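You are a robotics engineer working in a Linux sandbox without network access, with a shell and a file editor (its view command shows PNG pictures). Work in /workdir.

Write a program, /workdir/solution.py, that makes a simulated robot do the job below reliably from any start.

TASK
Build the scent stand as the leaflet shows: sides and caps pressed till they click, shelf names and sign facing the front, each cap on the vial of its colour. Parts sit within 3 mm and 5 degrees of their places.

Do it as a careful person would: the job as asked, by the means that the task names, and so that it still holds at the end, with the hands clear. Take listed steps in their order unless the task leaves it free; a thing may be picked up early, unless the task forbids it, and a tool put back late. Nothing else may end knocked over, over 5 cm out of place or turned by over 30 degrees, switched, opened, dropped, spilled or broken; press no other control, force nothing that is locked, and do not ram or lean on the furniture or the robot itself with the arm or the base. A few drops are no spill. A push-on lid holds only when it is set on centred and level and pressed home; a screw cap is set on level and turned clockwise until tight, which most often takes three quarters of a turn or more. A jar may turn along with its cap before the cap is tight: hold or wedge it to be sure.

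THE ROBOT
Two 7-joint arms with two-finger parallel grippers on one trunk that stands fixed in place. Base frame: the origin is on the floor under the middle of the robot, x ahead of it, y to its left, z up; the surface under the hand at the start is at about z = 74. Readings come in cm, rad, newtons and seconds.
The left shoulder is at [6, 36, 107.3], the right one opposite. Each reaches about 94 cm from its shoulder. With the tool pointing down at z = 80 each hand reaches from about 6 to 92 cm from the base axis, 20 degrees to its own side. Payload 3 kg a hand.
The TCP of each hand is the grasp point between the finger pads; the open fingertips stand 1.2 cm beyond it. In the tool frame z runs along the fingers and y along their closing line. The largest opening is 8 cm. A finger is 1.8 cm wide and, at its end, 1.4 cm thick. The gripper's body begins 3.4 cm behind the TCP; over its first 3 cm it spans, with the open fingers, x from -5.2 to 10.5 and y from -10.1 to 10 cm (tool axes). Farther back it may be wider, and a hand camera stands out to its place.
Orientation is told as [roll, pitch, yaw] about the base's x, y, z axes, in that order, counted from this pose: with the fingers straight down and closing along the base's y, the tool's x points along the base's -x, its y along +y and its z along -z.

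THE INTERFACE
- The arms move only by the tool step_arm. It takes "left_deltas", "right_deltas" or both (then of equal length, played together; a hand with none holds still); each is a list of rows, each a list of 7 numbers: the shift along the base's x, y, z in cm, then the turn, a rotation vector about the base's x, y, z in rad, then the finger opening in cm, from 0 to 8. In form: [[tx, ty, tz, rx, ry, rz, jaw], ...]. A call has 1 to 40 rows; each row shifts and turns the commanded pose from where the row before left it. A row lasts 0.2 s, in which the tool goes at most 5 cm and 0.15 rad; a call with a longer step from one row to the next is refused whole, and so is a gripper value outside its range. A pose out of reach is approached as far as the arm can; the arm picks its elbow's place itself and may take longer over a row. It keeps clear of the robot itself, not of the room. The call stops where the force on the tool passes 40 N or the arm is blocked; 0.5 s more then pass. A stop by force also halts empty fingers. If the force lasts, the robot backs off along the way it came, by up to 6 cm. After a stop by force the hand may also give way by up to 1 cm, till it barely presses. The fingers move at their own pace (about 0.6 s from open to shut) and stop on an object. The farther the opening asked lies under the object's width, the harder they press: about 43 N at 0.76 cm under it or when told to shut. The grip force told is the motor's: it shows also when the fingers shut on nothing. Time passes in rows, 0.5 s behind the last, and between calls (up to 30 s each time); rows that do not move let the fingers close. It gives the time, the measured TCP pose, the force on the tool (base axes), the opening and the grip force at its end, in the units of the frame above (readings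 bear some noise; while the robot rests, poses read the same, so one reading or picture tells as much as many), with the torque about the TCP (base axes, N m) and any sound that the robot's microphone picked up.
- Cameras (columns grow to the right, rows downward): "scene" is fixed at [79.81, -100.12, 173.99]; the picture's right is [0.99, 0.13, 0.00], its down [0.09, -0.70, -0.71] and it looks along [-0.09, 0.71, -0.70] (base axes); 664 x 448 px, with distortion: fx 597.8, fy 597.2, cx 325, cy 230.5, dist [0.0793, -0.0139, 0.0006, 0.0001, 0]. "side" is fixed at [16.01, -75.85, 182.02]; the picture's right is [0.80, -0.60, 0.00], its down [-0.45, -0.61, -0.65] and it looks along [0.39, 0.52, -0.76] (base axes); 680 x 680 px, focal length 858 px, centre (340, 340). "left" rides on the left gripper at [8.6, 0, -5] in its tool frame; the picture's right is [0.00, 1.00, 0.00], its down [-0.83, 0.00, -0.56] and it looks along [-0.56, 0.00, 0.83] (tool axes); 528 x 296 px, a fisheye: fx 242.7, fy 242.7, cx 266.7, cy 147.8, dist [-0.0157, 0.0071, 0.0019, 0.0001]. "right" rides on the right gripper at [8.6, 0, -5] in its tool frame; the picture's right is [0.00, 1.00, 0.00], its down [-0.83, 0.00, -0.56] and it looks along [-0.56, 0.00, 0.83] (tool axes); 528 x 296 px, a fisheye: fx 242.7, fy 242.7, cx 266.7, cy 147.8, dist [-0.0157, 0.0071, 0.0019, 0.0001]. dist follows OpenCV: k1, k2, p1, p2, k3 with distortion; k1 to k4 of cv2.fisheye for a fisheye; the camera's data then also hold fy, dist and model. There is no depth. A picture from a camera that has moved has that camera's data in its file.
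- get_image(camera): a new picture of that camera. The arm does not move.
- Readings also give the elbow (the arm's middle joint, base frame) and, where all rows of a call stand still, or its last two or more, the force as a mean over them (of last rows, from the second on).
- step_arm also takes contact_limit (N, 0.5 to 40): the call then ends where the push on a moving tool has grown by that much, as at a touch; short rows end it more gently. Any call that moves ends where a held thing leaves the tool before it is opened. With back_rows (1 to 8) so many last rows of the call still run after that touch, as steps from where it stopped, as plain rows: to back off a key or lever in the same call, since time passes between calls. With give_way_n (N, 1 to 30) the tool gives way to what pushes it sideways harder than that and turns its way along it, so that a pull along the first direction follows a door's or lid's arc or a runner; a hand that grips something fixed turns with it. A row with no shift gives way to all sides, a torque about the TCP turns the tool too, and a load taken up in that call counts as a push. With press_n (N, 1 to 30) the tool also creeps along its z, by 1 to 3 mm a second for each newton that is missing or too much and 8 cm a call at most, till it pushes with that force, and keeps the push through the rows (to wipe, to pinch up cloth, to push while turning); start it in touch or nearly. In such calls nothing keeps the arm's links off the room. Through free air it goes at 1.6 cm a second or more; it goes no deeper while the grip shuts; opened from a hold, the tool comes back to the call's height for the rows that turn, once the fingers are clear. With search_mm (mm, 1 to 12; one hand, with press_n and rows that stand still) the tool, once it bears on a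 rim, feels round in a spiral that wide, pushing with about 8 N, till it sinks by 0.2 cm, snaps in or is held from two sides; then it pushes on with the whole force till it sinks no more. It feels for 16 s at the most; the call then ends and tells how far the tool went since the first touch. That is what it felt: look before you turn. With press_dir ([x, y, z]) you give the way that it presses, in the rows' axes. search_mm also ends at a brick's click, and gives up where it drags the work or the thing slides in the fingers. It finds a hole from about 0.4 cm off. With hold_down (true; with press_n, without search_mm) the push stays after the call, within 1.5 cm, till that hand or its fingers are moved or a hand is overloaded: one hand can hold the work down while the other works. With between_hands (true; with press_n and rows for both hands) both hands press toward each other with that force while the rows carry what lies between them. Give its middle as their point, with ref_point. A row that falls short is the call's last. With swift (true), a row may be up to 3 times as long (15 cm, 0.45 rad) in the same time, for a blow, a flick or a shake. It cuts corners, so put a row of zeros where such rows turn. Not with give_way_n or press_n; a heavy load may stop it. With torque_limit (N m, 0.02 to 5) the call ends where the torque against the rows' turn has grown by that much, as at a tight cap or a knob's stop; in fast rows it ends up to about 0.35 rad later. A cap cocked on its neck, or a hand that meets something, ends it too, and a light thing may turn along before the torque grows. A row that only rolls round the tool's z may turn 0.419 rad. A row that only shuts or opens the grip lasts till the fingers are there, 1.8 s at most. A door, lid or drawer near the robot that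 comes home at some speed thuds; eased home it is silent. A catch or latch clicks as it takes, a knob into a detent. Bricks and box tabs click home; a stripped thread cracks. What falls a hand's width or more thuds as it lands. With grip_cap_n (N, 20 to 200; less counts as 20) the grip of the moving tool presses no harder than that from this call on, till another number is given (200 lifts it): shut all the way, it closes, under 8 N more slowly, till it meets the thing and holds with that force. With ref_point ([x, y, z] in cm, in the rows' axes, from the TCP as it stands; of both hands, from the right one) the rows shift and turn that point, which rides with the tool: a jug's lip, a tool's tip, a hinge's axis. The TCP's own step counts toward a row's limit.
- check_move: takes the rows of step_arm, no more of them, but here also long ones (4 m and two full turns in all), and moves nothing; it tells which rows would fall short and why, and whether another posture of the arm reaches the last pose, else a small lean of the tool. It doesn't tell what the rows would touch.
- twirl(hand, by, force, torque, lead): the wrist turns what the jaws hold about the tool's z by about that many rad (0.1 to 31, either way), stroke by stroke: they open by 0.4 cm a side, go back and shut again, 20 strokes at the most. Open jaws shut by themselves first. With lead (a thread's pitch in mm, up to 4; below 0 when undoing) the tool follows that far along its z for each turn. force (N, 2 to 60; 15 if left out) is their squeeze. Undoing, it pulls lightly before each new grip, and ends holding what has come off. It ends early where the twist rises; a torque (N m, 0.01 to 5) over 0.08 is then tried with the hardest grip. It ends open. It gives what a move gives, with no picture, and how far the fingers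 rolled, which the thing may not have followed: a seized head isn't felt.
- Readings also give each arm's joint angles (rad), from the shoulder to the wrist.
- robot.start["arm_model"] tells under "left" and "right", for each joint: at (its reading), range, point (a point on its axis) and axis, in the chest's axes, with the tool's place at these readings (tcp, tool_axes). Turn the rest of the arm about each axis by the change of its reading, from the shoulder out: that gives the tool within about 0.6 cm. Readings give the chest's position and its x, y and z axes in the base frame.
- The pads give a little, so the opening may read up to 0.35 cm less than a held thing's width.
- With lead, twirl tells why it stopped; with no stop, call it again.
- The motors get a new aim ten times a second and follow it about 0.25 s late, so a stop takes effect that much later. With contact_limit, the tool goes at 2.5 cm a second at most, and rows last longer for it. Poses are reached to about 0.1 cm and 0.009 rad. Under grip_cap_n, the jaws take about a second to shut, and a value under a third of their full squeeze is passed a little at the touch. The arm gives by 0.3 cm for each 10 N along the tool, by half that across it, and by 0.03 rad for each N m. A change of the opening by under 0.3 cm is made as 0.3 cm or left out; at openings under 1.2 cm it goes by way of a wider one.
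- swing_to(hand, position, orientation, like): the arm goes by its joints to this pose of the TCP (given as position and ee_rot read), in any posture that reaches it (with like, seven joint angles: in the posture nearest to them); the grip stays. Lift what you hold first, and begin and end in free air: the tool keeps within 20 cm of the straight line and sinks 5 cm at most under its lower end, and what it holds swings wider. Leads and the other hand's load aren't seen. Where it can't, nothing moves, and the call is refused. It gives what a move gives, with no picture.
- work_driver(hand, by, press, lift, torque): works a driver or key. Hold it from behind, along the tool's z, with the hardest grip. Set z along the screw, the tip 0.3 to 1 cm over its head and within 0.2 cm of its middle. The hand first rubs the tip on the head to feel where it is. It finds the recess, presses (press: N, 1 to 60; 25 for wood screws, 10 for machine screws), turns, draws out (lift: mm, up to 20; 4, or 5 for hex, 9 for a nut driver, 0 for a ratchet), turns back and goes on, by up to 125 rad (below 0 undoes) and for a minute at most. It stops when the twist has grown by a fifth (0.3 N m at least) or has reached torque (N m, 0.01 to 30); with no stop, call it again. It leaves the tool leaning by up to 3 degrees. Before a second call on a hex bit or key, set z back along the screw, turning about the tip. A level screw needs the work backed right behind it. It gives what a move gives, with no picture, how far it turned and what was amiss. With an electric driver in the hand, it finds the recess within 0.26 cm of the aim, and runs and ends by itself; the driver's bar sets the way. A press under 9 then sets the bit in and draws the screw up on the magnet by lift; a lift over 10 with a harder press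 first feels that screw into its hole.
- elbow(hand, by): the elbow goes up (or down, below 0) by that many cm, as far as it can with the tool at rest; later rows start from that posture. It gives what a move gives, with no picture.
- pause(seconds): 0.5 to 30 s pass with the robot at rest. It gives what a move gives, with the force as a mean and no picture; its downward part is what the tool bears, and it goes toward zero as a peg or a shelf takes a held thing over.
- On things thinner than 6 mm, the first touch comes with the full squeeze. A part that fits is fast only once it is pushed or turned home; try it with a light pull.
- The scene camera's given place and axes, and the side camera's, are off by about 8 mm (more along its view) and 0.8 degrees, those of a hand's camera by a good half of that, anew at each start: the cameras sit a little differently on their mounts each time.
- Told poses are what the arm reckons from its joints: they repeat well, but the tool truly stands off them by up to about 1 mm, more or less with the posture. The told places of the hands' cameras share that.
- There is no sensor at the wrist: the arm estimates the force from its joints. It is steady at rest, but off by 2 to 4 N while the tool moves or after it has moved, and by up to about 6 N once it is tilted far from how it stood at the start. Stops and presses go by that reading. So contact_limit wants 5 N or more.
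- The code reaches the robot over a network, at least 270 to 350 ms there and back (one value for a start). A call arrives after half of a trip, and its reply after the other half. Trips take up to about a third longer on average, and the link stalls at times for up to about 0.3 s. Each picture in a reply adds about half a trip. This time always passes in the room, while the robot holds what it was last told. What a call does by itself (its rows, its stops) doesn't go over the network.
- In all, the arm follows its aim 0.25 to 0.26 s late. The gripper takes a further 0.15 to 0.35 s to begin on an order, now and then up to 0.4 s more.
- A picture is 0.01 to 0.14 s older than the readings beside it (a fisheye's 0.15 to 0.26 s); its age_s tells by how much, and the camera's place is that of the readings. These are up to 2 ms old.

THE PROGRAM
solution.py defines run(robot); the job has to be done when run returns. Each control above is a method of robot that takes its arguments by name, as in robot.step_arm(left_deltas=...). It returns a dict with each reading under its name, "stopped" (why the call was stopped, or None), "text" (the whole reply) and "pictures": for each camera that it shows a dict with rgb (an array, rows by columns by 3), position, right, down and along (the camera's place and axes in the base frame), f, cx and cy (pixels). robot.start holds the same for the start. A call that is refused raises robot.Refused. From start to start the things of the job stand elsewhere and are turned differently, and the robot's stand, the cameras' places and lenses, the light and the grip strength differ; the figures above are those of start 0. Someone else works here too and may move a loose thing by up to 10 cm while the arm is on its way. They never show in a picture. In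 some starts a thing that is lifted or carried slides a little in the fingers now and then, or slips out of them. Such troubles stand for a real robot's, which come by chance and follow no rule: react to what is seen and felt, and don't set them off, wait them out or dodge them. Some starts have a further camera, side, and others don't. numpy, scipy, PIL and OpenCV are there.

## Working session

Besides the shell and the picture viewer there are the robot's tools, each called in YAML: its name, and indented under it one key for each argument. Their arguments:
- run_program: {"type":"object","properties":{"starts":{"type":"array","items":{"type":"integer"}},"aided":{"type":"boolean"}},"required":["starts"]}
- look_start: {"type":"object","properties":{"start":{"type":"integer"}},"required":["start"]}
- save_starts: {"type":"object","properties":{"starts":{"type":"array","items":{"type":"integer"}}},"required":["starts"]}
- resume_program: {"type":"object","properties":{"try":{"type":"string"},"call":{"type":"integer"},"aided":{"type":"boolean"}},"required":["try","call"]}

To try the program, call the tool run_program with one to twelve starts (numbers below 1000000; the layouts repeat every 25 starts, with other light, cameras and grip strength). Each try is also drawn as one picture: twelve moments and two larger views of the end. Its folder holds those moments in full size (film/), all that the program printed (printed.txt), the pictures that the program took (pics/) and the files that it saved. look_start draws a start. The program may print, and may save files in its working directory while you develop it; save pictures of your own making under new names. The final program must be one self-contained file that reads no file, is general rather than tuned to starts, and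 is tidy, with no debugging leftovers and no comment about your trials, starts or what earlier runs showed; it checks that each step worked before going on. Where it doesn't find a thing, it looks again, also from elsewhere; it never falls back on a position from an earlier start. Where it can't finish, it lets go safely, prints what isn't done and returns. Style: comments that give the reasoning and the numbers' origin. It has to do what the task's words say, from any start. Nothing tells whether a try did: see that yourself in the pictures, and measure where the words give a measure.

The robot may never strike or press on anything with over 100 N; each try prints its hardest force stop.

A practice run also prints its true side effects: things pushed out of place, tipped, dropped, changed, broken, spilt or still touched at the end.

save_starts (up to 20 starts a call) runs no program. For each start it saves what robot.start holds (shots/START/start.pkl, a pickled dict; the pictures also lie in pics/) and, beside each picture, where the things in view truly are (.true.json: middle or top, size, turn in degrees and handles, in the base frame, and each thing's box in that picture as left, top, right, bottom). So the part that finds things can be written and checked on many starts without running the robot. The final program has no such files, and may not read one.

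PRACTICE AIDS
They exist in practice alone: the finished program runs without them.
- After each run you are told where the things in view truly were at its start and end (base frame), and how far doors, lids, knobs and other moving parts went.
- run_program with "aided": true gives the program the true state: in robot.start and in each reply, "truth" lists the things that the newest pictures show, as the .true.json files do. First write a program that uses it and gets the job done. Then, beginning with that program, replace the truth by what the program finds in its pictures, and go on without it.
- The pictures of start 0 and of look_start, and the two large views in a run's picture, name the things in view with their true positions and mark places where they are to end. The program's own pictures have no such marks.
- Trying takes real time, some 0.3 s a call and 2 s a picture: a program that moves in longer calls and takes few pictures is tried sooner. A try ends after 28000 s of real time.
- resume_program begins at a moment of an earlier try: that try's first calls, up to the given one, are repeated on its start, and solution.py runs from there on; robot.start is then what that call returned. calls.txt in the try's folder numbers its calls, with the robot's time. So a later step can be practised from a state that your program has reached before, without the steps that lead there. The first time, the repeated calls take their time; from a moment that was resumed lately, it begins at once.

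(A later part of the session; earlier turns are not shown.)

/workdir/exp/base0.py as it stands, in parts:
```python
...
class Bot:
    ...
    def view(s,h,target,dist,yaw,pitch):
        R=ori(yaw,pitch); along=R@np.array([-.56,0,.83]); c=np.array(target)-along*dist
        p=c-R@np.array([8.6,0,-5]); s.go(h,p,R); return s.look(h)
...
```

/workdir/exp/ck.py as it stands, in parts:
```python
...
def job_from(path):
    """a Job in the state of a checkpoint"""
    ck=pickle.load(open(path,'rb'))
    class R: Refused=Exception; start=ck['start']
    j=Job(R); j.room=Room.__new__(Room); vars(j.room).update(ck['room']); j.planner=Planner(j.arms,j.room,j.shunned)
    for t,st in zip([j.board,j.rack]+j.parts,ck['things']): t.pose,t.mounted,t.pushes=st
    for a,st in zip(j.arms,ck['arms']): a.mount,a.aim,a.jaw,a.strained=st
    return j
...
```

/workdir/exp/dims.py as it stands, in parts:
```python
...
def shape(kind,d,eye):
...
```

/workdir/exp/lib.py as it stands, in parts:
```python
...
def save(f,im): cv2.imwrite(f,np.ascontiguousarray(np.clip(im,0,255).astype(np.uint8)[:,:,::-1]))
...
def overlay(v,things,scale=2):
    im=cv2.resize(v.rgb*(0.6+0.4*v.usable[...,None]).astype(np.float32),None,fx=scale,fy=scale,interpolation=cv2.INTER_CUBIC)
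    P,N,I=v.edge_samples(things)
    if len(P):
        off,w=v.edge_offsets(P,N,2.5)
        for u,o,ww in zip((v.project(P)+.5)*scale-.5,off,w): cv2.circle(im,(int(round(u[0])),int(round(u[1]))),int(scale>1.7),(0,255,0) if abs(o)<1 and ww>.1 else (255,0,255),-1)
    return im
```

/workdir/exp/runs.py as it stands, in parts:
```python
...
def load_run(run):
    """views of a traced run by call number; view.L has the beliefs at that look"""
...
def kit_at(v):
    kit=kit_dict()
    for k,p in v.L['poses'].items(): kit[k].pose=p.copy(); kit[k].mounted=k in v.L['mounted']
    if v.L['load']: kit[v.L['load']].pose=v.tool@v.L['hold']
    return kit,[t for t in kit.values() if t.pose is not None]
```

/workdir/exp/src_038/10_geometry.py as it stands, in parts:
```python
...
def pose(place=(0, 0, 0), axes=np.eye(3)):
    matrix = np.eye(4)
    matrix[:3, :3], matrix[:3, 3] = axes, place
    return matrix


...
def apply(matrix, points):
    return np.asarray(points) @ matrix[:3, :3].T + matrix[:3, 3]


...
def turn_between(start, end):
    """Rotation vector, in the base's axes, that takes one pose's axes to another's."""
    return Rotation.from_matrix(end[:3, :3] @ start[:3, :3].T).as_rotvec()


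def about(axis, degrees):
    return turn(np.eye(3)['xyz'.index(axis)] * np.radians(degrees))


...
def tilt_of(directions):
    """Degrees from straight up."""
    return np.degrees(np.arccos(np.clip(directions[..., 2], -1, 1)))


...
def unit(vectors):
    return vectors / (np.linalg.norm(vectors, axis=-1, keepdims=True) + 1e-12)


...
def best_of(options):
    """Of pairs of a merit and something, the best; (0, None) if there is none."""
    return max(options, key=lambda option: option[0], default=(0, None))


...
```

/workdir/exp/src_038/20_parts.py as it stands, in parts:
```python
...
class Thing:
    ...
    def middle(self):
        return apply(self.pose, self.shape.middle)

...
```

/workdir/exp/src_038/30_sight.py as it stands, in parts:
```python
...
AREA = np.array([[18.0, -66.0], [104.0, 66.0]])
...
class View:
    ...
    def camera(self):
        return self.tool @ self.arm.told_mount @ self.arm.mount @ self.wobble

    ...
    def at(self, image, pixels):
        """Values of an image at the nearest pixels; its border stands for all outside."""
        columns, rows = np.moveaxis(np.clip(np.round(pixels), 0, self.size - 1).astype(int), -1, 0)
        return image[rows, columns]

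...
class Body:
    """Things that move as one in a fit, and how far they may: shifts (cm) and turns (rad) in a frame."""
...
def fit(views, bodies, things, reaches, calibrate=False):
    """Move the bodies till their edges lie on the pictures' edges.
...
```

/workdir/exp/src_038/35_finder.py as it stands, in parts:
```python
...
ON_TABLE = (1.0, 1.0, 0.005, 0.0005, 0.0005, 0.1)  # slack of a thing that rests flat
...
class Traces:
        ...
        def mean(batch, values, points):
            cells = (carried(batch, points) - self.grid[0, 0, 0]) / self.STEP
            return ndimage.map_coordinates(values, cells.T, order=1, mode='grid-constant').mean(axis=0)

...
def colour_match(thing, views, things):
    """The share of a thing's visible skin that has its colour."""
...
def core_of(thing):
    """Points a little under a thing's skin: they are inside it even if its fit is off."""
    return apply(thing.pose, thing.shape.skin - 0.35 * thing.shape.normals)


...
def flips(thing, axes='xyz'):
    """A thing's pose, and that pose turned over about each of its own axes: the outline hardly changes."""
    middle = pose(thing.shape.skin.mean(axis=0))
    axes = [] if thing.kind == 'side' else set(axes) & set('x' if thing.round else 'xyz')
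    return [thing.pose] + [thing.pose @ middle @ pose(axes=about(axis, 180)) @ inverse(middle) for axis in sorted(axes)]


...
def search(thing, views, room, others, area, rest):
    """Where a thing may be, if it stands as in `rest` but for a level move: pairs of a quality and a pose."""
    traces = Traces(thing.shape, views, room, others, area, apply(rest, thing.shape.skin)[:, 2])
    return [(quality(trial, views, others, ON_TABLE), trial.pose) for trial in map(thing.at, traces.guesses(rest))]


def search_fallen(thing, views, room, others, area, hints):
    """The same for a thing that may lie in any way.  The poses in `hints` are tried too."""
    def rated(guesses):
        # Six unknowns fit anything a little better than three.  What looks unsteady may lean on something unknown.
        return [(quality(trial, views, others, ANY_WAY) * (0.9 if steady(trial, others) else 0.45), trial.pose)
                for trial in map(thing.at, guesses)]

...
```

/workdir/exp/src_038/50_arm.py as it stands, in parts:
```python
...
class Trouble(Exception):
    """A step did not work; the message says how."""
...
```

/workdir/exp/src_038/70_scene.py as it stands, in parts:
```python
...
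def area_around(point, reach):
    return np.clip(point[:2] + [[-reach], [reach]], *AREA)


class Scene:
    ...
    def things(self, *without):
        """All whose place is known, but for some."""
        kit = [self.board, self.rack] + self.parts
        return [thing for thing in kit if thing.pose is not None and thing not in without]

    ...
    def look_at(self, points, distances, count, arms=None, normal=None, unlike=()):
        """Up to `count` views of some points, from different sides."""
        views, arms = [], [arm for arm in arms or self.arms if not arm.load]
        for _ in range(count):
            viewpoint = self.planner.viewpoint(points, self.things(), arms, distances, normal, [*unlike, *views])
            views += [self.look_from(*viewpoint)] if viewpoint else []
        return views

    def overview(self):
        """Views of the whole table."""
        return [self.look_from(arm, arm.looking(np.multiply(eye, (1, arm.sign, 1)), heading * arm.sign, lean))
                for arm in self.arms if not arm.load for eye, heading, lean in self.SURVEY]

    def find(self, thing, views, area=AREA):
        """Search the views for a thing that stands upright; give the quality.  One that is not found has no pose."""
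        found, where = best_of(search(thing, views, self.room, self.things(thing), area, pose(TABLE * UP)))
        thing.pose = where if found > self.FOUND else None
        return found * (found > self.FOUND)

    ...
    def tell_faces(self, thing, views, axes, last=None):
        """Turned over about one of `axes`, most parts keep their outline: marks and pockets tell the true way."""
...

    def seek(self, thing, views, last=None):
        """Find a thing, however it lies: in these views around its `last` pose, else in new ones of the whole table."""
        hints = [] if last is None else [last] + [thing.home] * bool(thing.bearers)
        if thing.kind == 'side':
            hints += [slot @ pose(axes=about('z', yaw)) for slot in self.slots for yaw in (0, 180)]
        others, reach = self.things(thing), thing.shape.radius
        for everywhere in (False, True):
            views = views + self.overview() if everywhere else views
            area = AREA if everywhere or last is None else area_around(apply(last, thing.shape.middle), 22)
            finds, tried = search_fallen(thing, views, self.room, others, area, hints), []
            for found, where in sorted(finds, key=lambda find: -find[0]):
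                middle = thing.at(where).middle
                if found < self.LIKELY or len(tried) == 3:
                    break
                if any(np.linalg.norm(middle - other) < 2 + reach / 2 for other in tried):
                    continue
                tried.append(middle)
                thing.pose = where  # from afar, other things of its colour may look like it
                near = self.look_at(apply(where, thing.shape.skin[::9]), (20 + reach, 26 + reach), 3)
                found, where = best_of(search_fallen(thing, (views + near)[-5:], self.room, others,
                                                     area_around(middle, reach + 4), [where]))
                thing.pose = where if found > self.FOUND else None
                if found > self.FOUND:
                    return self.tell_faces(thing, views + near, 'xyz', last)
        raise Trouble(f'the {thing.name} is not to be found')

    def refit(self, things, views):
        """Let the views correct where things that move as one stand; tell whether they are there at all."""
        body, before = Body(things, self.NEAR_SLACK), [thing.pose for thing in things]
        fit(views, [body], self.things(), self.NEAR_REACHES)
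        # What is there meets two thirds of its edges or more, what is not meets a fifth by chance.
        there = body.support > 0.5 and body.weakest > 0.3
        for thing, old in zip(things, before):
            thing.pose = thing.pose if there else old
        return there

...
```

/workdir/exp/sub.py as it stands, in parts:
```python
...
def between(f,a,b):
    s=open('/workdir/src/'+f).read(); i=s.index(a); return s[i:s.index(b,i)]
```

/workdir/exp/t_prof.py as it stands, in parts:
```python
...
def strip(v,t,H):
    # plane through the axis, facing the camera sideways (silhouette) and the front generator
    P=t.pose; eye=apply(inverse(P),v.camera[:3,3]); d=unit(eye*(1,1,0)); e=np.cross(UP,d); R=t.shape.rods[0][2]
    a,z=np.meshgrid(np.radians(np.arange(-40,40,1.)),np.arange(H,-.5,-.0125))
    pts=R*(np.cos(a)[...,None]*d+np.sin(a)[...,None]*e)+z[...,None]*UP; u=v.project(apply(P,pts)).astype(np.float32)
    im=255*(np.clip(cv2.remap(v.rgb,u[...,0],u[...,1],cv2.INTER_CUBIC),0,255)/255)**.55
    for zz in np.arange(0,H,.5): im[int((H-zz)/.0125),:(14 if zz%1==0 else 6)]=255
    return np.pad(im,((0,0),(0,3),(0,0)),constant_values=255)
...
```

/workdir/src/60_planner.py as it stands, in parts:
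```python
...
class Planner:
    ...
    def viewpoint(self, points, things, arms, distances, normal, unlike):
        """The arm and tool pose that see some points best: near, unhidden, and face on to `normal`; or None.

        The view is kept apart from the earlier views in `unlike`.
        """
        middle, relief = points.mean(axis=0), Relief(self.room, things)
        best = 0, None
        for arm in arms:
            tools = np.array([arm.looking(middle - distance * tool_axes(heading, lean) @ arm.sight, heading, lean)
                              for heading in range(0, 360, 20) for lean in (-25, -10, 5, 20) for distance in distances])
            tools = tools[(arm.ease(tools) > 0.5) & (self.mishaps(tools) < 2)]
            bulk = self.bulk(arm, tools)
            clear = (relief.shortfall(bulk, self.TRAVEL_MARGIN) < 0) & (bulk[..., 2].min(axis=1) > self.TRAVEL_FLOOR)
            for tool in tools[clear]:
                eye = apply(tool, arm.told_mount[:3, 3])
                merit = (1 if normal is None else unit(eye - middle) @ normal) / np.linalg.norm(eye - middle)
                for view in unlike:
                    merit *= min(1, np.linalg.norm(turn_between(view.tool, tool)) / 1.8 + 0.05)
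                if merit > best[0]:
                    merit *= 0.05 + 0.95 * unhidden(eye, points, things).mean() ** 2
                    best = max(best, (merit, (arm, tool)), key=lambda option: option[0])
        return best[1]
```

```bash
cd /workdir && cat src/35_finder.py; cat > exp/t_248.py <<'EOF'
from exp.runs import *
arms,V,D=load_run('042_start248'); kit,things=kit_at(V[327]); red=kit['red vial']; red.pose=pose((67.1,-39.6,74))
print({t.name:t.middle.round(1) for t in things if t.round})
ims=[overlay(V[n],[t for t in things if t is not red]+[red],1.5) for n in (321,323,325,327,360,362)]
save('v/m.png',np.vstack([np.hstack(ims[i:i+2]) for i in (0,2,4)]))
EOF
python -m exp.t_248
```

```text
# ---------------------------------------------------------------------------
# Finding the parts
# ---------------------------------------------------------------------------

class Room:
    """What the pictures show besides the kit: where the table is, and what else stands on it."""

    HEIGHTS = np.arange(1.5, 21, 1.5)  # above the table; higher up the gripper is clear of all

    def __init__(self, views):
        self.grid = plane(AREA, TABLE, 1)
        votes = np.array([self.votes(view, view.plain, self.grid) for view in views]).sum(axis=0)
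        patches, _ = ndimage.label(ndimage.binary_opening(votes[0] > 0.55 * votes[1], np.ones((3, 3))))
        largest = patches == np.argmax(np.bincount(patches.ravel())[1:]) + 1
        table = np.zeros(largest.shape, np.uint8)
        cv2.fillConvexPoly(table, cv2.convexHull(np.argwhere(largest)[:, ::-1].astype(np.int32)), 1)
        table = np.maximum.accumulate(table, axis=0)  # things hide its back, which is out of reach
        self.inland = ndimage.distance_transform_edt(np.pad(table, ((1, 0), (0, 0))))[1:]
        self.cells = self.grid[self.inland > 5][:, None] + self.HEIGHTS[:, None] * UP
        self.counts = np.zeros((2, *self.cells.shape[:2]), int)
        self.clutter = self.grid[..., 2].copy()  # height of what is not of the kit

    @staticmethod
    def votes(view, mask, points):
        pixels = view.project(points)
        seen = view.at(view.usable, pixels) > 0
        return np.array([seen & (view.at(mask, pixels) > 0), seen])

    def from_edge(self, points):
        """How far inside the table's edge points lie."""
        cells = np.clip(np.round(points[..., :2] - AREA[0]).astype(int), 0, np.array(self.inland.shape) - 1)
        return self.inland[cells[..., 0], cells[..., 1]]

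    def table_in(self, view):
        """The pixels that look toward the table; beyond its edge are the dark floor and the robot."""
        mask = np.zeros_like(view.usable)
        view.paint(mask, self.grid[self.inland > 1], 1)
        return mask & view.usable

    def carve(self, views, things):
        """Space is empty where the bare table or a part of the kit is seen through it."""
        for view in views:
            kit = cv2.dilate(view.covered(things), np.ones((7, 7)))
            clear = cv2.morphologyEx(kit | view.plain, cv2.MORPH_CLOSE, np.ones((3, 3)))
            self.counts += self.votes(view, cv2.erode(clear, np.ones((5, 5))), self.cells)
        clear, seen = self.counts
        filled = (seen > 0) & (clear < np.minimum(2, 0.5 * seen))
        filled = np.minimum.accumulate(filled, axis=1)  # nothing floats
        self.clutter[self.inland > 5] = TABLE + (filled * self.HEIGHTS).max(axis=1)


ON_TABLE = (1.0, 1.0, 0.005, 0.0005, 0.0005, 0.1)  # slack of a thing that rests flat
ANY_WAY = (1.0, 1.0, 1.0, 0.2, 0.2, 0.2)


def shaken(shape, poses, shift, swing, random, freedom=np.ones(6)):
    """Poses of a shape, each moved at random about its middle, in the ways that `freedom` allows."""
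    steps = random.normal(size=(len(poses), 6)) * np.repeat([shift, swing], 3) * freedom
    middles, poses = carried(poses, [shape.middle])[:, 0], poses.copy()
    poses[:, :3, :3] = Rotation.from_rotvec(steps[:, 3:]).as_matrix() @ poses[:, :3, :3]
    poses[:, :3, 3] = middles + steps[:, :3] - poses[:, :3, :3] @ shape.middle
    return poses


class Traces:
    """For each cell of a space, how much the views show a shape's colour there, and an edge of that colour.

    A point inside a solid has its colour from wherever it is seen, and a point on an edge lies on an edge in
    most pictures.  The colour finds a thing from afar; the edges tell it from a like thing that it lies on.
    """

    STEP = 0.5
    LEVEL = np.array([1, 1, 0, 0, 0, 1])
    ROUNDS, CHILDREN, GUESSES = 16, 6, 10

    def __init__(self, shape, views, room, others, area, heights):
        self.shape, self.random = shape, np.random.default_rng(0)
        levels = np.arange(min(heights), max(heights), self.STEP) + self.STEP / 2
        self.grid = np.stack([np.float32(plane(area, z, self.STEP)) for z in levels], axis=2)
        images = {view: self.image(view, room) for view in views}
        self.tint, self.edges = np.moveaxis(in_batches(self.gather, self.grid, 20, images, room, others), -1, 0).copy()
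        probes = self.random.uniform(shape.low - 2, shape.high + 2, (20000, 3))
        distances, count = shape.distance(probes), int(40 + 6 * shape.radius)
        self.inside, self.around = probes[distances < 0][:count], probes[(distances > 0.5) & (distances < 1.8)][:count]
        self.rim = self.random.permutation(shape.edge_points)[:count]

    def image(self, view, room):
        """For each pixel that counts: the shape's colour, edges of that colour, and 1."""
        tint = np.max([likeness(view.tones, tone) / (1 if tone == self.shape.tone else 2)
                       for tone in set(self.shape.tones)], axis=0)
        edges = view.edges * (0.3 + 0.7 * cv2.dilate(tint, np.ones((5, 5))))  # deep shade has no colour
        return np.dstack([tint, edges, np.ones_like(tint)]) * room.table_in(view)[..., None]

    @staticmethod
    def gather(points, images, room, others):
        """The mean colour and edges that the images show at some points."""
        sums = sum(view.at(image, view.project(points)) for view, image in images.items())
        means = sums[..., :2] / (sums[..., 2:] + 0.5) * (room.from_edge(points) > 2)[..., None]
        for other in others:  # their edges are accounted for, and nothing can be inside them
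            near = np.linalg.norm(points - other.middle, axis=-1) < other.shape.radius + 1
            distances = other.shape.distance(apply(inverse(other.pose), points[near]))
            means[near] = np.c_[np.where(distances < -0.3, -0.5, means[near, 0]), means[near, 1] * (distances > 0.4)]
        return means

    def match(self, poses):
        """How well each pose has the shape's colour inside, none around, and edges on its own."""
        def mean(batch, values, points):
            cells = (carried(batch, points) - self.grid[0, 0, 0]) / self.STEP
            return ndimage.map_coordinates(values, cells.T, order=1, mode='grid-constant').mean(axis=0)

        terms = (1, self.tint, self.inside), (-0.8, self.tint, self.around), (1.5, self.edges, self.rim)
        return sum(weight * in_batches(mean, poses, 3000, values, points) for weight, values, points in terms)

    def trials(self, rest, freedom, count):
        """Random poses that each have an edge on a cell with one.  Most fallen things have a face nearly level."""
        poses = np.tile(pose() if rest is None else rest, (count, 1, 1))
        if rest is None:
            poses[:, :3, :3] = self.random.choice(FACES, count)
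            poses = shaken(self.shape, poses, 0, 0.25, self.random)
        poses = shaken(self.shape, poses, 0, 10, self.random, self.LEVEL)
        weights = self.edges.ravel().astype(float) ** 4 + 1e-12
        cells = self.random.choice(self.grid.reshape(-1, 3), count, p=weights / weights.sum())
        anchors = np.einsum('nij,nj->ni', poses[:, :3, :3], self.random.choice(self.rim, count))
        poses[:, :3, 3] += (cells - anchors - poses[:, :3, 3]) * freedom[:3]
        return poses

    def fittest(self, poses, matches, count):
        """The best poses.  No neighbourhood gets more than a fifth, lest the white leaflet take all places."""
        poses = poses[np.argsort(-matches)]
        squares = carried(poses, [self.shape.middle])[:, 0, :2] // (2 + self.shape.radius / 2) @ (1, 1000)
        chosen = np.concatenate([np.flatnonzero(squares == square)[:count // 5] for square in np.unique(squares)])
        return poses[np.sort(chosen)[:count]]

    def guesses(self, rest):
        """The best few distinct poses: moved level from `rest`, or if that is None, lying in any way.

        Ever fewer trials climb by ever smaller random steps.  Six unknowns need more of them than three.
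        """
        freedom, climbers, rivals = (np.ones(6), 3000, 5) if rest is None else (self.LEVEL, 400, 2)
        poses = self.trials(rest, freedom, 30000)
        matches = self.match(poses)
        for size, count in np.geomspace((1, climbers), (0.1, 150), self.ROUNDS):
            poses, shift = self.fittest(poses, matches, int(count)), size * min(1.2, 0.3 * self.shape.radius)
            brood = np.array([poses] + [shaken(self.shape, poses, shift, 0.25 * size, self.random, freedom)
                                        for _ in range(self.CHILDREN)])
            matches = self.match(brood.reshape(-1, 4, 4)).reshape(len(brood), -1)
            poses, matches = brood[matches.argmax(axis=0), np.arange(len(poses))], matches.max(axis=0)
        kept = []
        for guess in poses[np.argsort(-matches)][:np.sum(matches > max(0.05, 0.3 * matches.max()))]:
            gaps = [self.shape.distance(apply(inverse(other) @ guess, self.inside)) for other in kept]
            if (len(kept) < self.GUESSES and sum(gap.min() < 0 for gap in gaps) < rivals
                    and all(gap.max() > 0.06 * self.shape.radius + 0.3 for gap in gaps)):
                kept.append(guess)
        return kept


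def colour_match(thing, views, things):
    """The share of a thing's visible skin that has its colour."""
    shape = thing.shape
    coloured = shape.tones == shape.tone
    points, normals = apply(thing.pose, shape.skin[coloured]), shape.normals[coloured] @ thing.pose[:3, :3].T
    total, weights = 0, 1e-6
    for view in views:
        toward = view.camera[:3, 3] - points
        facing = (unit(toward) * normals).sum(axis=1)
        shown = facing > 0.3
        shown[shown] = view.shows(points[shown], things)
        # Each point counts by its size in the picture; tops count most, as they have the best light.
        weight = facing / (toward ** 2).sum(axis=1) * (1 + 3 * np.maximum(normals[:, 2], 0))
        total += weight[shown] @ likeness(view.at(view.tones, view.project(points[shown])), shape.tone)
        weights += weight[shown].sum()
    return total / weights


def shown_share(thing, views, things):
    """The largest share of a thing's skin that one of the views shows; a free view shows about half."""
    skin = apply(thing.pose, thing.shape.skin + 0.05 * thing.shape.normals)
    return max(view.shows(skin, things).mean() for view in views)


def neighbours(thing, others):
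    return [other for other in others
            if np.linalg.norm(other.middle - thing.middle) < other.shape.radius + thing.shape.radius + 1]


def core_of(thing):
    """Points a little under a thing's skin: they are inside it even if its fit is off."""
    return apply(thing.pose, thing.shape.skin - 0.35 * thing.shape.normals)


# The shapes have no holes, so these reach some way into each other.
MATES = ({'side', 'rack'}, {'side', 'board'}, {'side', 'shelf'}, {'side', 'sign'}, {'shelf', 'vial'}, {'vial', 'cap'})


def overlap(thing, others):
    """Whether a thing lies inside the table or one of the others."""
    for other in neighbours(thing, others):
        inside = other.shape.distance(apply(inverse(other.pose), core_of(thing))) < -0.2
        if inside.mean() > (0.45 if {thing.kind, other.kind} in MATES else 0.08):
            return True
    return apply(thing.pose, thing.shape.skin)[:, 2].min() < TABLE - 0.4


def beneath(thing, other):
    """Whether some of a thing lies inside another or under it, so that it could not be lifted alone."""
    columns = core_of(thing)[:, None] + np.arange(0, 20, 0.8)[:, None] * UP  # steps finer than the thinnest part
    return other.shape.distance(apply(inverse(other.pose), columns)).min() < -0.1


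def steady(thing, others):
    """Whether a thing's middle lies over the points where it touches the table or the others."""
    skin = apply(thing.pose, thing.shape.skin)
    borne = skin[:, 2] < TABLE + 0.45
    for other in neighbours(thing, others):
        borne |= other.shape.distance(apply(inverse(other.pose), skin)) < 0.5
    footprint = np.float32(skin[borne, :2])
    return borne.any() and cv2.pointPolygonTest(cv2.convexHull(footprint), tuple(skin.mean(axis=0)[:2]), True) > -0.3


def flips(thing, axes='xyz'):
    """A thing's pose, and that pose turned over about each of its own axes: the outline hardly changes."""
    middle = pose(thing.shape.skin.mean(axis=0))
    axes = [] if thing.kind == 'side' else set(axes) & set('x' if thing.round else 'xyz')
    return [thing.pose] + [thing.pose @ middle @ pose(axes=about(axis, 180)) @ inverse(middle) for axis in sorted(axes)]


def quality(thing, views, others, slack, reaches=(8, 5, 3)):
    """Fit a thing to the views, and tell how well its edges and colour bear its pose out, from 0 to 1."""
    body, things = Body([thing], slack), others + [thing]
    fit(views, [body], things, reaches)
    if overlap(thing, others):
        return 0
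    return body.support * body.samples / (body.samples + 8) * np.sqrt(colour_match(thing, views, things))


def search(thing, views, room, others, area, rest):
    """Where a thing may be, if it stands as in `rest` but for a level move: pairs of a quality and a pose."""
    traces = Traces(thing.shape, views, room, others, area, apply(rest, thing.shape.skin)[:, 2])
    return [(quality(trial, views, others, ON_TABLE), trial.pose) for trial in map(thing.at, traces.guesses(rest))]


def search_fallen(thing, views, room, others, area, hints):
    """The same for a thing that may lie in any way.  The poses in `hints` are tried too."""
    def rated(guesses):
        # Six unknowns fit anything a little better than three.  What looks unsteady may lean on something unknown.
        return [(quality(trial, views, others, ANY_WAY) * (0.9 if steady(trial, others) else 0.45), trial.pose)
                for trial in map(thing.at, guesses)]

    turns = [np.eye(3), about('x', -90)] + [about('y', 90), about('y', -90)] * (thing.kind == 'side')
    finds = [find for axes in turns for find in search(thing, views, room, others, area, resting(thing.shape, axes))]
    traces = Traces(thing.shape, views, room, others, area, (TABLE, TABLE + 20))
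    finds += rated(traces.guesses(None) + hints)
    for _ in range(2):  # the best find may be the wrong way up, or have caught the next edge over
        found, where = best_of(finds)
        if found:
            nearby = shaken(thing.shape, np.array([where] * 8), 0.6, 0.05, traces.random)
            finds += rated([*flips(thing.at(where))[1:], *nearby])
    return finds


def mark_evidence(thing, views, things):
    """Above 0 if a thing's mark is where its pose puts it, below 0 if that face is blank; a good view counts 1."""
    normal, ink, blank, colour = thing.shape.mark
    evidence = 0
    for view in views:
        toward = view.camera[:3, 3] - apply(thing.pose, ink.mean(axis=0))
        sharpness = unit(toward) @ thing.pose[:3, :3] @ normal * view.focal[0] / np.linalg.norm(toward)  # px/cm
        patches = [apply(thing.pose, points) for points in (ink, blank)]
        shown = [view.shows(points, things) for points in patches]
        if sharpness > 2 and min(part.mean() for part in shown) > 0.6:
            image = cv2.blur(view.logs() @ np.float32(colour), (2, 2))
            inked, plain = (np.median(view.at(image, view.project(points[part])))
                            for points, part in zip(patches, shown))
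            # A blank face gives up to 0.1, a mark from 0.27 on.
            evidence += np.clip((inked - plain - 0.18) / 0.12, -1, 1) * min(sharpness / 4.5, 1.3) ** 2
    return evidence


def edge_evidence(thing, views, others):
    """Grows with each edge of a thing that is met, and falls with each that is missed: a shelf's pockets in one
    view count 1 either way."""
    body = Body([thing], np.repeat([0.05, 0.005], 3))
    fit(views, [body], others + [thing], (3, 3))
    return body.samples * (body.support - 0.45) / 25


HELD_SLACK = (0.04, 0.03, 0.5, 0.01, 0.03, 0.015)  # flat pads let a thing slide down, and swing about the closing line


def held_pose(thing, view, others):
    """Where a thing truly is in the fingers that see it, and the share of its edges that bear this out.

    It may have slid between the pads, so the fit starts from many such slides.  The pose that it had
    is preferred a little, and kept unless the fit moves the thing by more than its own error.
    """
    trials = []
    level = unit(np.cross(view.tool[:3, 1], UP - 0.01 * view.tool[:3, 2]))
    frame = pose(view.tool[:3, 3], np.c_[level, view.tool[:3, 1], np.cross(level, view.tool[:3, 1])])
    swings = (0,) if thing.kind == 'cap' else (0, -0.1, 0.1, -0.2, 0.2)  # a cap is held by its middle
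    for drop, swing in itertools.product((0, 0.4, 0.8, 1.2, 1.8), swings):
        trial = thing.at(frame @ twist([0, 0, -drop, 0, swing, 0]) @ inverse(frame) @ thing.pose)
        body = Body([trial], HELD_SLACK, frame)
        fit([view], [body], others + [trial], (9, 5, 3))
        gone = np.linalg.norm(apply(trial.pose, thing.shape.skin) - apply(thing.pose, thing.shape.skin), axis=1).mean()
        merit = (body.support + body.weakest) / 2 * body.samples / (body.samples + 5) - 0.25 * np.sqrt(gone)
        trials.append((merit, (trial.pose if gone > 0.3 else thing.pose, body.support)))
    return best_of(trials)[1]


{'orange vial': array([57. ,  0.4, 81.3]), 'blue vial': array([57.7, -7.6, 81.3]), 'purple vial': array([ 85.5, -30.7,  76.9]), 'yellow vial': array([ 68.4, -30.8,  76.9]), 'green vial': array([ 81.1, -21.7,  76.9]), 'orange cap': array([ 49.2, -31.3,  74.9]), 'blue cap': array([ 50.3, -26.6,  74.9]), 'red cap': array([ 48.8, -17.5,  74.9]), 'purple cap': array([ 57.2, -29.5,  74.9]), 'yellow cap': array([ 54.1, -36.3,  74.9]), 'green cap': array([ 62.2, -28.2,  74.9])}
```

View /workdir/v/m.png

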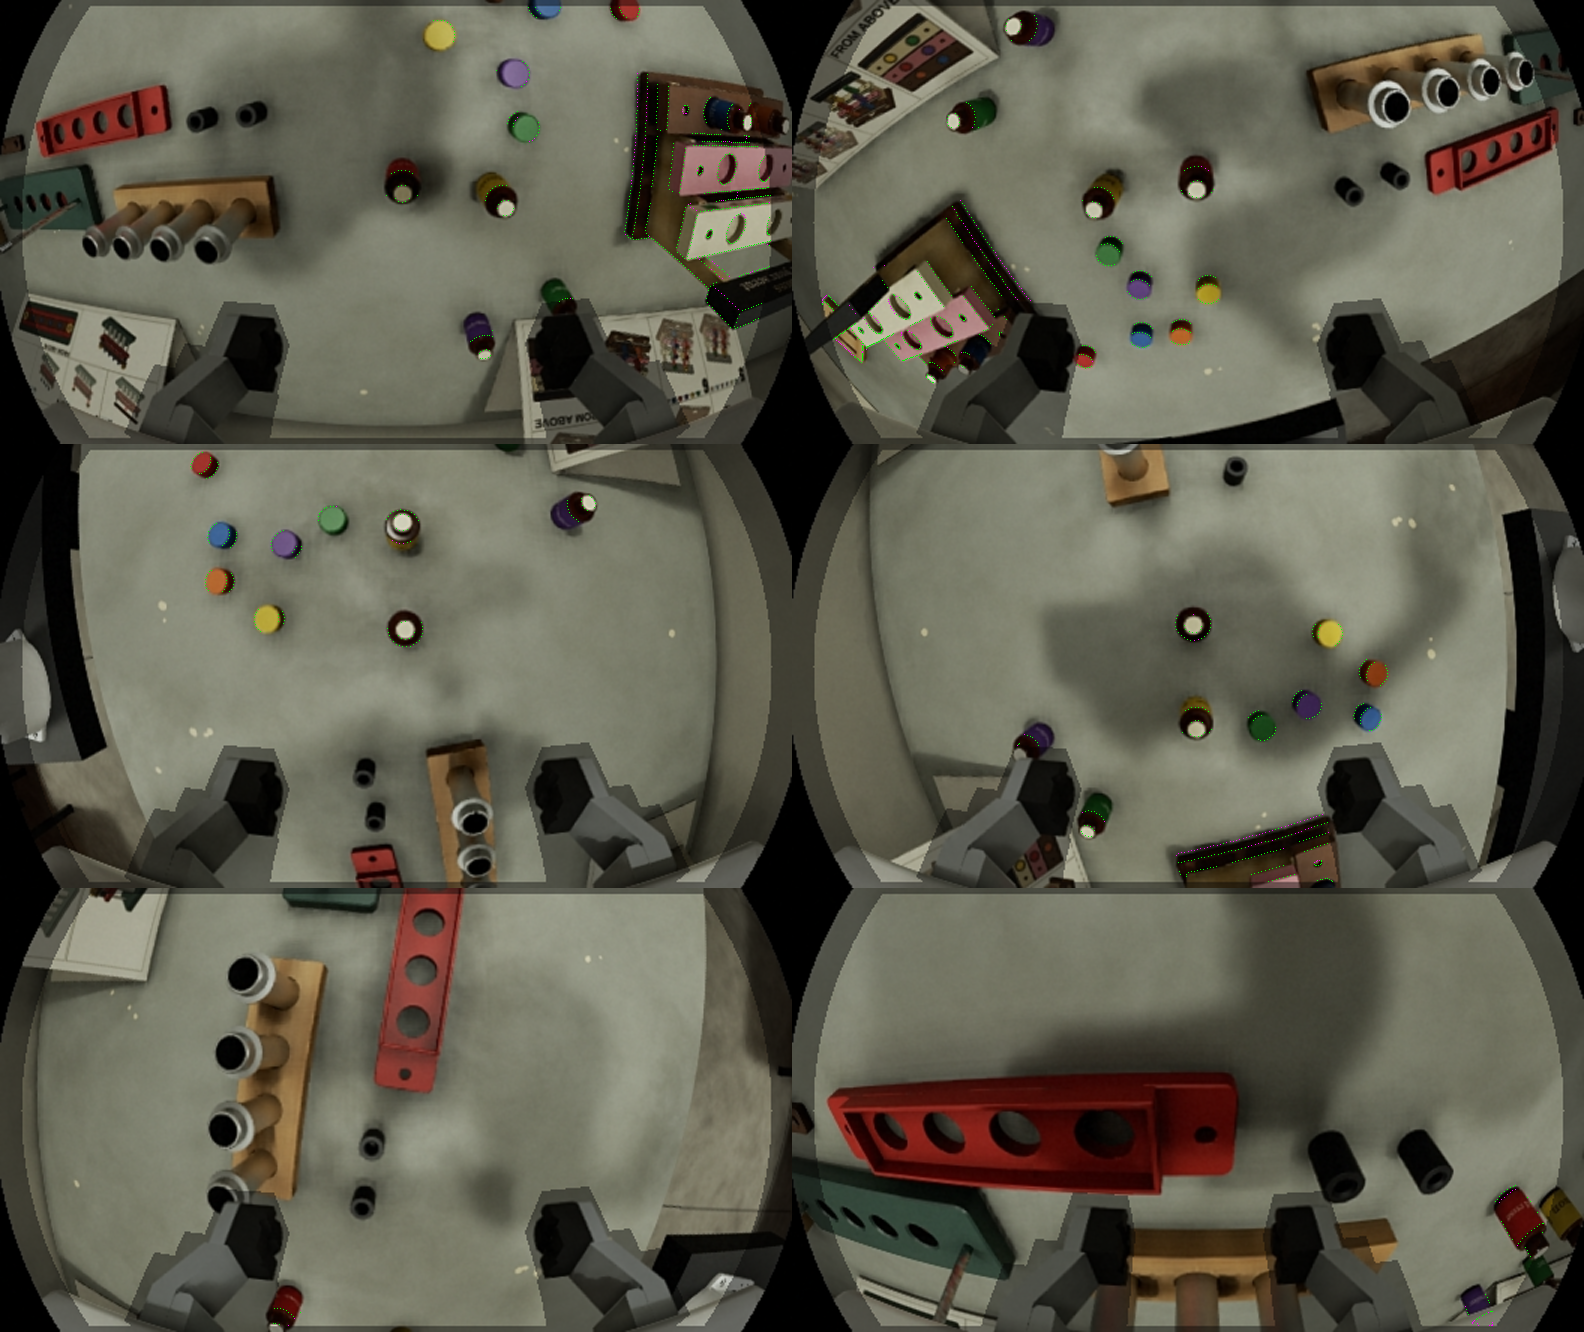

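```bash
cd /workdir && cat src/30_sight.py | sed -n 1,110p; cat > exp/t_248.py <<'EOF'
from exp.runs import *
from exp.ck import job_from
arms,V,D=load_run('042_start248'); kit,things=kit_at(V[327]); red=kit['red vial']; true=pose((67.1,-39.6,74)); j=job_from('/workdir/runs/042_start248/ck306.pkl')
others=[t for t in things if t is not red]; views=[V[n] for n in (321,323,325,327)]
for vs in [views]+[[v] for v in views]+[[V[308]],[V[n] for n in V if n<23]]:
    t=red.at(true); b=Body([t],ON_TABLE); o=others if vs[0].number>300 else [x for x in kit_at(V[39] if 39 in V else V[40])[1] if x.name!='red vial']; fit(vs,[b],o+[t],(8,5,3)); print([v.number for v in vs],'support %.2f n%d colour %.2f'%(b.support,b.samples,colour_match(t,vs,o+[t])))
last=pose((67.05,-39.35,76.5))
finds=search_fallen(red,views,j.room,others,area_around(true[:3,3],22),[last])
for q,P in sorted(finds,key=lambda f:-f[0])[:14]: print('%.2f'%q,red.at(P).middle.round(1),P[2,:3].round(1))
print(AREA)
EOF
python -m exp.t_248
```

```text
# ---------------------------------------------------------------------------
# Sight: pictures of the hand cameras, and fitting the parts' edges to them
# ---------------------------------------------------------------------------

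# Tones of the parts, measured against the table's so that light and colour cast drop out: ranges of
# hue (degrees in the plane of log red/green and log blue/green), saturation (the distance in that
# plane) and log brightness.
TONES = {'red': ((-14, 10), (0.5, 2.0), (-2.0, 0.4)),
         'orange': ((-55, -21), (0.5, 1.6), (-1.9, 0.4)),
         'yellow': ((-98, -70), (0.45, 2.0), (-1.7, 0.7)),
         'green': ((-168, -112), (0.22, 1.5), (-2.1, 0.4)),
         'blue': ((102, 152), (0.28, 1.3), (-2.0, 0.4)),
         'purple': ((45, 85), (0.28, 1.3), (-1.9, 0.5)),
         'pink': ((0, 43), (0.16, 0.6), (-1.0, 0.8)),
         'brown': ((-46, -15), (0.17, 0.62), (-1.7, 0.0)),
         'beech': ((-72, -47), (0.17, 0.85), (-1.4, 0.6)),
         'glass': ((-45, 12), (0.25, 1.1), (-4.0, -1.2)),
         'cream': ((-200, 200), (-1, 0.22), (0.12, 2.0)),
         'black': ((-200, 200), (-1, 0.2), (-4.0, -0.42))}  # facing up it mirrors the ceiling, and is only dark grey
TONE_BLUR = (8, 0.1, 0.12)  # the ranges fade out over this much

# All that the arms reach of the table.
AREA = np.array([[18.0, -66.0], [104.0, 66.0]])


def hue_of(tone):
    """A tone's direction in (log red/green, log blue/green, log brightness)."""
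    return about('z', np.mean(TONES[tone][0]))[:, 0]


def likeness(tones, tone):
    """How well each of an array of hues, saturations and brightnesses is one of the TONES, from 0 to 1."""
    low, high = np.float32(TONES[tone]).T
    return np.clip(0.5 + np.minimum(tones - low, high - tones) / np.float32(TONE_BLUR), 0, 1).prod(axis=-1)


def plane(area, z, step):
    """A grid of points over an area, at one height."""
    x, y = np.meshgrid(*(np.arange(low, high + 1e-6, step) for low, high in area.T), indexing='ij')
    return np.stack([x, y, z + 0 * x], axis=-1)


def unhidden(eye, points, things):
    """Which points are seen from `eye` past all the things."""
    seen = np.ones(len(points), bool)
    sights = unit(points - eye)
    for thing in things:
        toward, into = thing.middle - eye, inverse(thing.pose)
        near = seen & (toward @ toward - np.maximum(sights @ toward, 0) ** 2 < thing.shape.radius ** 2)
        if near.any():
            seen[near] = ~thing.shape.hides(apply(into, eye), apply(into, points[near]))
    return seen


def edge_strength(slopes):
    """From 0 to 1: grain gives slopes of up to 3 levels a pixel, a clear edge has 15 or more."""
    return np.clip((slopes - 3) / 12, 0, 1)


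class View:
    """One picture of a hand camera."""

    FIELD = 250  # px from the centre; beyond it the fisheye's picture darkens

    def __init__(self, arm, picture, tool, opening):
        self.arm, self.tool = arm, tool
        self.wobble = np.eye(4)  # error of this one reading of the arm's pose
        self.focal = np.array([picture['f'], picture['fy']])
        self.centre = np.array([picture['cx'], picture['cy']])
        self.distortion = [*picture['dist'][::-1], 1]
        self.rgb = cv2.GaussianBlur(picture['rgb'].astype(np.float32), (0, 0), 0.5)
        self.size = np.array(self.rgb.shape[1::-1])
        self.usable = np.zeros(self.rgb.shape[:2], np.uint8)
        cv2.circle(self.usable, tuple(int(c) for c in self.size // 2), self.FIELD, 1, -1)
        self.usable[:4] = self.usable[-4:] = 0
        for low, high in finger_boxes(opening):
            self.paint(self.usable, apply(tool, lattice(np.subtract(low, 0.1), np.add(high, 0.1), 1)), 0)

    @property
    def camera(self):
        return self.tool @ self.arm.told_mount @ self.arm.mount @ self.wobble

    def project(self, points):
        local = apply(inverse(self.camera), points)
        radial = np.hypot(local[..., 0], local[..., 1]) + 1e-9
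        angle = np.minimum(np.arctan2(radial, local[..., 2]), 1.4)  # beyond this all is out of the picture
        scale = angle * np.polyval(self.distortion, angle ** 2) / radial
        return local[..., :2] * scale[..., None] * self.focal + self.centre

    def paint(self, image, points, value):
        """Fill the outline that a convex set of points has in the picture."""
        cv2.fillConvexPoly(image, cv2.convexHull(np.round(self.project(points)).astype(np.int32)), value)

    def covered(self, things):
        mask = np.zeros_like(self.usable)
        for thing in things:
            for corners in thing.shape.hulls:
                self.paint(mask, apply(thing.pose, corners), 1)
        return mask

    def at(self, image, pixels):
        """Values of an image at the nearest pixels; its border stands for all outside."""
        columns, rows = np.moveaxis(np.clip(np.round(pixels), 0, self.size - 1).astype(int), -1, 0)
        return image[rows, columns]

    def logs(self):
        """Log red/green, log blue/green and log brightness; 10 levels are added to calm the dark."""
        red, green, blue = np.moveaxis(np.log(self.rgb + 10), 2, 0)
        return np.dstack([red - green, blue - green, np.log(self.rgb.mean(axis=2) + 10)])

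[321, 323, 325, 327] support 1.00 n91 colour 0.00
[321] support 1.00 n17 colour 0.00
[323] support 1.00 n21 colour 0.00
[325] support 1.00 n26 colour 0.00
[327] support 1.00 n27 colour 0.00
[308] support 0.74 n43 colour 0.84
[3, 5, 7, 9, 11, 14, 16, 18, 20, 22] support 0.86 n181 colour 0.76
0.36 [ 49.9 -19.   77.4] [-0.3 -0.7  0.6]
0.35 [ 49.9 -18.7  77.2] [-0.3 -0.7  0.6]
0.33 [ 49.8 -18.4  77. ] [-0.3 -0.7  0.6]
0.33 [ 50.2 -18.7  77.6] [-0.4 -0.7  0.6]
0.32 [ 49.9 -18.8  77.2] [-0.3 -0.7  0.6]
0.29 [ 49.6 -18.8  76.9] [-0.3 -0.7  0.6]
0.25 [ 49.9 -18.9  77.2] [-0.3 -0.7  0.7]
0.23 [ 50.2 -19.2  77.6] [-0.3 -0.7  0.6]
0.21 [ 50.3 -19.3  77.6] [0.4 0.3 0.9]
0.20 [ 50.  -18.4  77.5] [-0.4 -0.7  0.6]
0.17 [ 50.1 -18.8  76.9] [-0.  0.  1.]
0.15 [ 51.6 -19.8  78.8] [ 0.5 -0.   0.9]
0.15 [ 59.6 -60.4  80.9] [ 0.9 -0.   0.5]
0.15 [ 50.2 -18.5  76.8] [-0.6 -0.2 -0.8]
[[ 18. -66.]
 [104.  66.]]
```

```bash
cd /workdir && cat > exp/t_q.py <<'EOF'
import glob,re,collections
rows=[]
for f in sorted(glob.glob('/workdir/runs/0[34]*/log.txt')):
    L=open(f).read().split('\n'); 
    for i,l in enumerate(L):
        if re.search(r'c\d+ seek ',l):
            name=l.split('seek ')[1].strip(); qs=[]
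            for m in L[i+1:]:
                s=re.search(r'search '+name+r' ([\d.]+) (\[.*?\])',m)
                if s: qs.append(float(s.group(1))); p=s.group(2)
                elif re.search(r'c\d+ [a-z!]',m): break
            if qs: rows.append((qs[-1],len(qs),name,f[14:-8],p))
rows.sort()
print(len(rows),collections.Counter(round(r[0]-.025,1) for r in rows))
for r in rows:
    if r[0]<.55: print(r)
EOF
python exp/t_q.py; cat > exp/t_c.py <<'EOF'
from exp.ck import *
from exp.runs import load_run
j=job_from('/workdir/runs/042_start248/ck306.pkl'); np.set_printoptions(linewidth=200); print((j.room.clutter[36:48,:14]-74).round().astype(int))
for run in ('042_start248','042_start250','041_start232'):
    arms,V,D=load_run(run); kit=V[max(V)].L['poses']; b=kit['board'][:3,3]
    print([round(tilt_of(unit(v.camera[:3,3]-b))) for n,v in V.items() if 23<=n<=37 or n>max(V)-9])
EOF
python -m exp.t_c
```

```text
284 Counter({0.7: 130, 0.8: 80, 0.9: 35, 0.6: 18, 0.4: 8, 0.5: 7, 0.3: 6})
(0.32, 2, 'red vial', '042_start248', '[57.7 -65.6 76.9]')
(0.32, 2, 'red vial', '042_start248', '[59.2 -65.6 75.5]')
(0.33, 2, 'red vial', '042_start248', '[59.6 -65.6 75.5]')
(0.36, 2, 'red vial', '042_start248', '[59.3 -65.6 75.5]')
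(0.36, 2, 'red vial', '042_start248', '[59.3 -65.6 75.5]')
(0.37, 2, 'red vial', '042_start248', '[59.3 -65.6 75.5]')
(0.38, 2, 'cream shelf', '032_start115', '[68.7 11.9 76.4]')
(0.39, 2, 'cream shelf', '032_start115', '[68.6 11.9 76.4]')
(0.39, 3, 'red vial', '042_start248', '[59.7 -65.7 75.5]')
(0.4, 2, 'cream shelf', '032_start115', '[68.6 11.9 76.4]')
(0.43, 2, 'cream shelf', '032_start115', '[68.7 11.9 76.3]')
(0.43, 2, 'cream shelf', '032_start115', '[68.7 11.9 76.4]')
(0.46, 2, 'blue vial', '031_start85', '[74.9 -28.7 76.9]')
(0.46, 2, 'right side', '032_start115', '[56.3 18.6 76.4]')
(0.48, 2, 'cream shelf', '032_start115', '[68.6 11.9 76.4]')
(0.48, 2, 'cream shelf', '033_start115', '[67.1 11.6 76.4]')
(0.49, 2, 'cream shelf', '032_start115', '[68.7 11.9 76.4]')
[[ 0  0  0  0  0  0  0  0  0  0  0  0  0  0]
 [20 20  3  2  2  0  0  0  0  0  0  0  0  0]
 [20 20 20  3  3  3  0  0  0  0  0  0  0  0]
 [20 20 20 20 20 20  4  0  0  0  0  0  0  0]
 [20 20 20 20 20 20 20 20 20  6  6  6  2  3]
 [20 20 20 20 20 20 20 20 20  8  8  8  8  8]
 [20 20 20 20 20  9  9  9  9  9  9  9  9  9]
 [ 6  6  6  6  6  8  8  8  9  9  9  9 10 10]
 [ 3  4  4  4  6  6  8  8  8 20 20 20 20 20]
 [ 3  4  4  4 20 20  0  0 20 20 20 20 20 20]
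 [ 3  0  0  0  0  0  0  0  0  0  0  0  0  0]
 [16 16  0  0  0  0  0  0  0  0  0  0  0  0]]
[16, 44, 3, 4, 18, 18, 74, 70, 68, 68, 75]
[17, 16, 30, 17, 16, 17, 30, 17, 44, 3]
[3, 3, 17, 15, 29, 2, 31, 17, 31, 43]
```

```bash
cd /workdir && cp -r src exp/src_042 && python - <<'EOF'
from exp.sub import *
sub('35_finder.py','''    """The share of a thing's visible skin that has its colour."""''','''    """The share of a thing's visible skin that has its colour; a half if none shows, as of a vial from above."""''')
sub('35_finder.py','''    total, weights = 0, 1e-6
''','''    total, weights = 0.0005, 0.001  # as much as two points weigh at the usual distance
''')
sub('35_finder.py','''    def from_edge(self, points):
        """How far inside the table's edge points lie."""
        cells = np.clip(np.round(points[..., :2] - AREA[0]).astype(int), 0, np.array(self.inland.shape) - 1)
        return self.inland[cells[..., 0], cells[..., 1]]
''','''    def under(self, points):
        cells = np.clip(np.round(points[..., :2] - AREA[0]).astype(int), 0, np.array(self.inland.shape) - 1)
        return cells[..., 0], cells[..., 1]

    def from_edge(self, points):
        """How far inside the table's edge points lie."""
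        return self.inland[self.under(points)]

    def in_clutter(self, points):
        return points[..., 2] < self.clutter[self.under(points)]
''')
sub('35_finder.py','''            finds += rated([*flips(thing.at(where))[1:], *nearby])
    return finds
''','''            finds += rated([*flips(thing.at(where))[1:], *nearby])
    # Where something has stood from the start, a find is more likely a look-alike from another kit.
    return [(found * (1 - room.in_clutter(core_of(thing.at(where))).mean() / 3), where) for found, where in finds]
''')
sub('60_planner.py','''                for view in unlike:
                    merit *= min(1, np.linalg.norm(turn_between(view.tool, tool)) / 1.8 + 0.05)
''','''                for view in unlike:
                    parallax = np.linalg.norm(unit(eye - middle) - unit(view.camera[:3, 3] - middle))
                    merit *= min(1, np.linalg.norm(turn_between(view.tool, tool)) / 1.8 + 0.05) * min(1, parallax + 0.5)
''')
sub('60_planner.py','''        The view is kept apart from the earlier views in `unlike`.
''','''        From each earlier view in `unlike` it had best be turned by 100 degrees, and 30 degrees round the points.
''')
old=between('70_scene.py','    def seek(','    def refit(')
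sub('70_scene.py',old,'''    def sightings(self, thing, views, last):
        """Near looks at the places where a thing may lie: first by these views, around its `last` pose, then by
        new ones of the whole table.  Each gives a quality, a pose, and the views that it rests on."""
        hints = [] if last is None else [last] + [thing.home] * bool(thing.bearers)
        if thing.kind == 'side':
            hints += [slot @ pose(axes=about('z', yaw)) for slot in self.slots for yaw in (0, 180)]
        others, reach = self.things(thing), thing.shape.radius
        for everywhere in (False, True):
            views = views + self.overview() if everywhere else views
            area = AREA if everywhere or last is None else area_around(apply(last, thing.shape.middle), 22)
            finds, tried = search_fallen(thing, views, self.room, others, area, hints), []
            for found, where in sorted(finds, key=lambda find: -find[0]):
                middle = thing.at(where).middle
                if found < self.LIKELY or len(tried) == 3:
                    break
                if any(np.linalg.norm(middle - other) < 2 + reach / 2 for other in tried):
                    continue
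                tried.append(middle)
                thing.pose = where  # the arm has to keep clear of it
                near = self.look_at(apply(where, thing.shape.skin[::9]), (20 + reach, 26 + reach), 3)
                finds = search_fallen(thing, (views + near)[-5:], self.room, others, area_around(middle, reach + 4), [where])
                yield *best_of(finds), views + near

    def seek(self, thing, views, last=None):
        """Find a thing, however it lies.  Other things of its colour may look like it: in doubt the search goes on."""
        best = self.FOUND, None, None
        for sighting in self.sightings(thing, views, last):
            best = best_of([best, sighting])
            thing.pose = best[1]
            if best[0] > self.SURE:
                break
        if thing.pose is None:
            raise Trouble(f'the {thing.name} is not to be found')
        self.tell_faces(thing, best[2], 'xyz', last)

''')
sub('70_scene.py','''                finds = search_fallen(thing, (views + near)[-5:], self.room, others, area_around(middle, reach + 4), [where])
                yield *best_of(finds), views + near
''','''                spot = area_around(middle, reach + 4)
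                yield *best_of(search_fallen(thing, (views + near)[-5:], self.room, others, spot, [where])), views + near
''')
EOF
awk 'length>120{print FILENAME": "FNR": "length}' src/*.py; python -m exp.t_248 | tail -22; grep -n "self.seek(" -B3 src/*.py
```

```text
src/70_scene.py: 200: 121
[321] support 1.00 n17 colour 0.50
[323] support 1.00 n21 colour 0.50
[325] support 1.00 n26 colour 0.50
[327] support 1.00 n27 colour 0.50
[308] support 0.74 n43 colour 0.84
[3, 5, 7, 9, 11, 14, 16, 18, 20, 22] support 0.86 n181 colour 0.75
0.65 [ 67.1 -39.5  76.9] [0. 0. 1.]
0.59 [ 67.1 -39.5  77.1] [-0.  0.  1.]
0.59 [ 67.1 -39.5  77.1] [-0. -0.  1.]
0.59 [ 67.1 -39.5  77.1] [0. 0. 1.]
0.59 [ 67.1 -39.5  77.1] [-0.  0.  1.]
0.59 [ 67.1 -39.5  77.1] [-0.  0.  1.]
0.58 [ 67.1 -39.5  77.1] [0. 0. 1.]
0.58 [ 67.1 -39.5  77.1] [-0.  0.  1.]
0.58 [ 67.1 -39.5  77.1] [0. 0. 1.]
0.58 [ 67.1 -39.5  77.1] [-0.  0.  1.]
0.55 [ 67.1 -39.5  77. ] [ 0. -0.  1.]
0.36 [ 67.1 -39.4  77.3] [-0.1  0.   1. ]
0.22 [ 50.2 -19.2  77.6] [-0.3 -0.7  0.6]
0.21 [ 50.3 -19.3  77.6] [0.4 0.3 0.9]
[[ 18. -66.]
 [104.  66.]]
src/70_scene.py-142-        self.planner = Planner(self.arms, self.room, self.shunned)
src/70_scene.py-143-        for thing in [self.board] + self.parts:
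src/70_scene.py-144-            if thing.pose is None:
src/70_scene.py:145:                self.seek(thing, views)
--
src/70_scene.py-260-            self.find_rack(views, area_around(last.pop(self.rack)[:3, 3], 22))
src/70_scene.py-261-        for thing, old in last.items():
src/70_scene.py-262-            if thing.pose is None:
src/70_scene.py:263:                self.seek(thing, views, old)
```

```bash
cd /workdir && python - <<'EOF'
from exp.sub import *
sub('70_scene.py','''                spot = area_around(middle, reach + 4)
                yield *best_of(search_fallen(thing, (views + near)[-5:], self.room, others, spot, [where])), views + near
''','''                spot, seen = area_around(middle, reach + 4), views + near
                yield *best_of(search_fallen(thing, seen[-5:], self.room, others, spot, [where])), seen
''')
EOF
./build.sh | tail -2; echo /workdir/runs/042_start248/ck306.pkl > resume.txt; echo "{'stop':'purple vial'}" > faults.txt
```

```text
2569 solution.py
UNDEFINED {'permutation', 'gumbel', 'uniform', 'choice', 'default_rng'}
```

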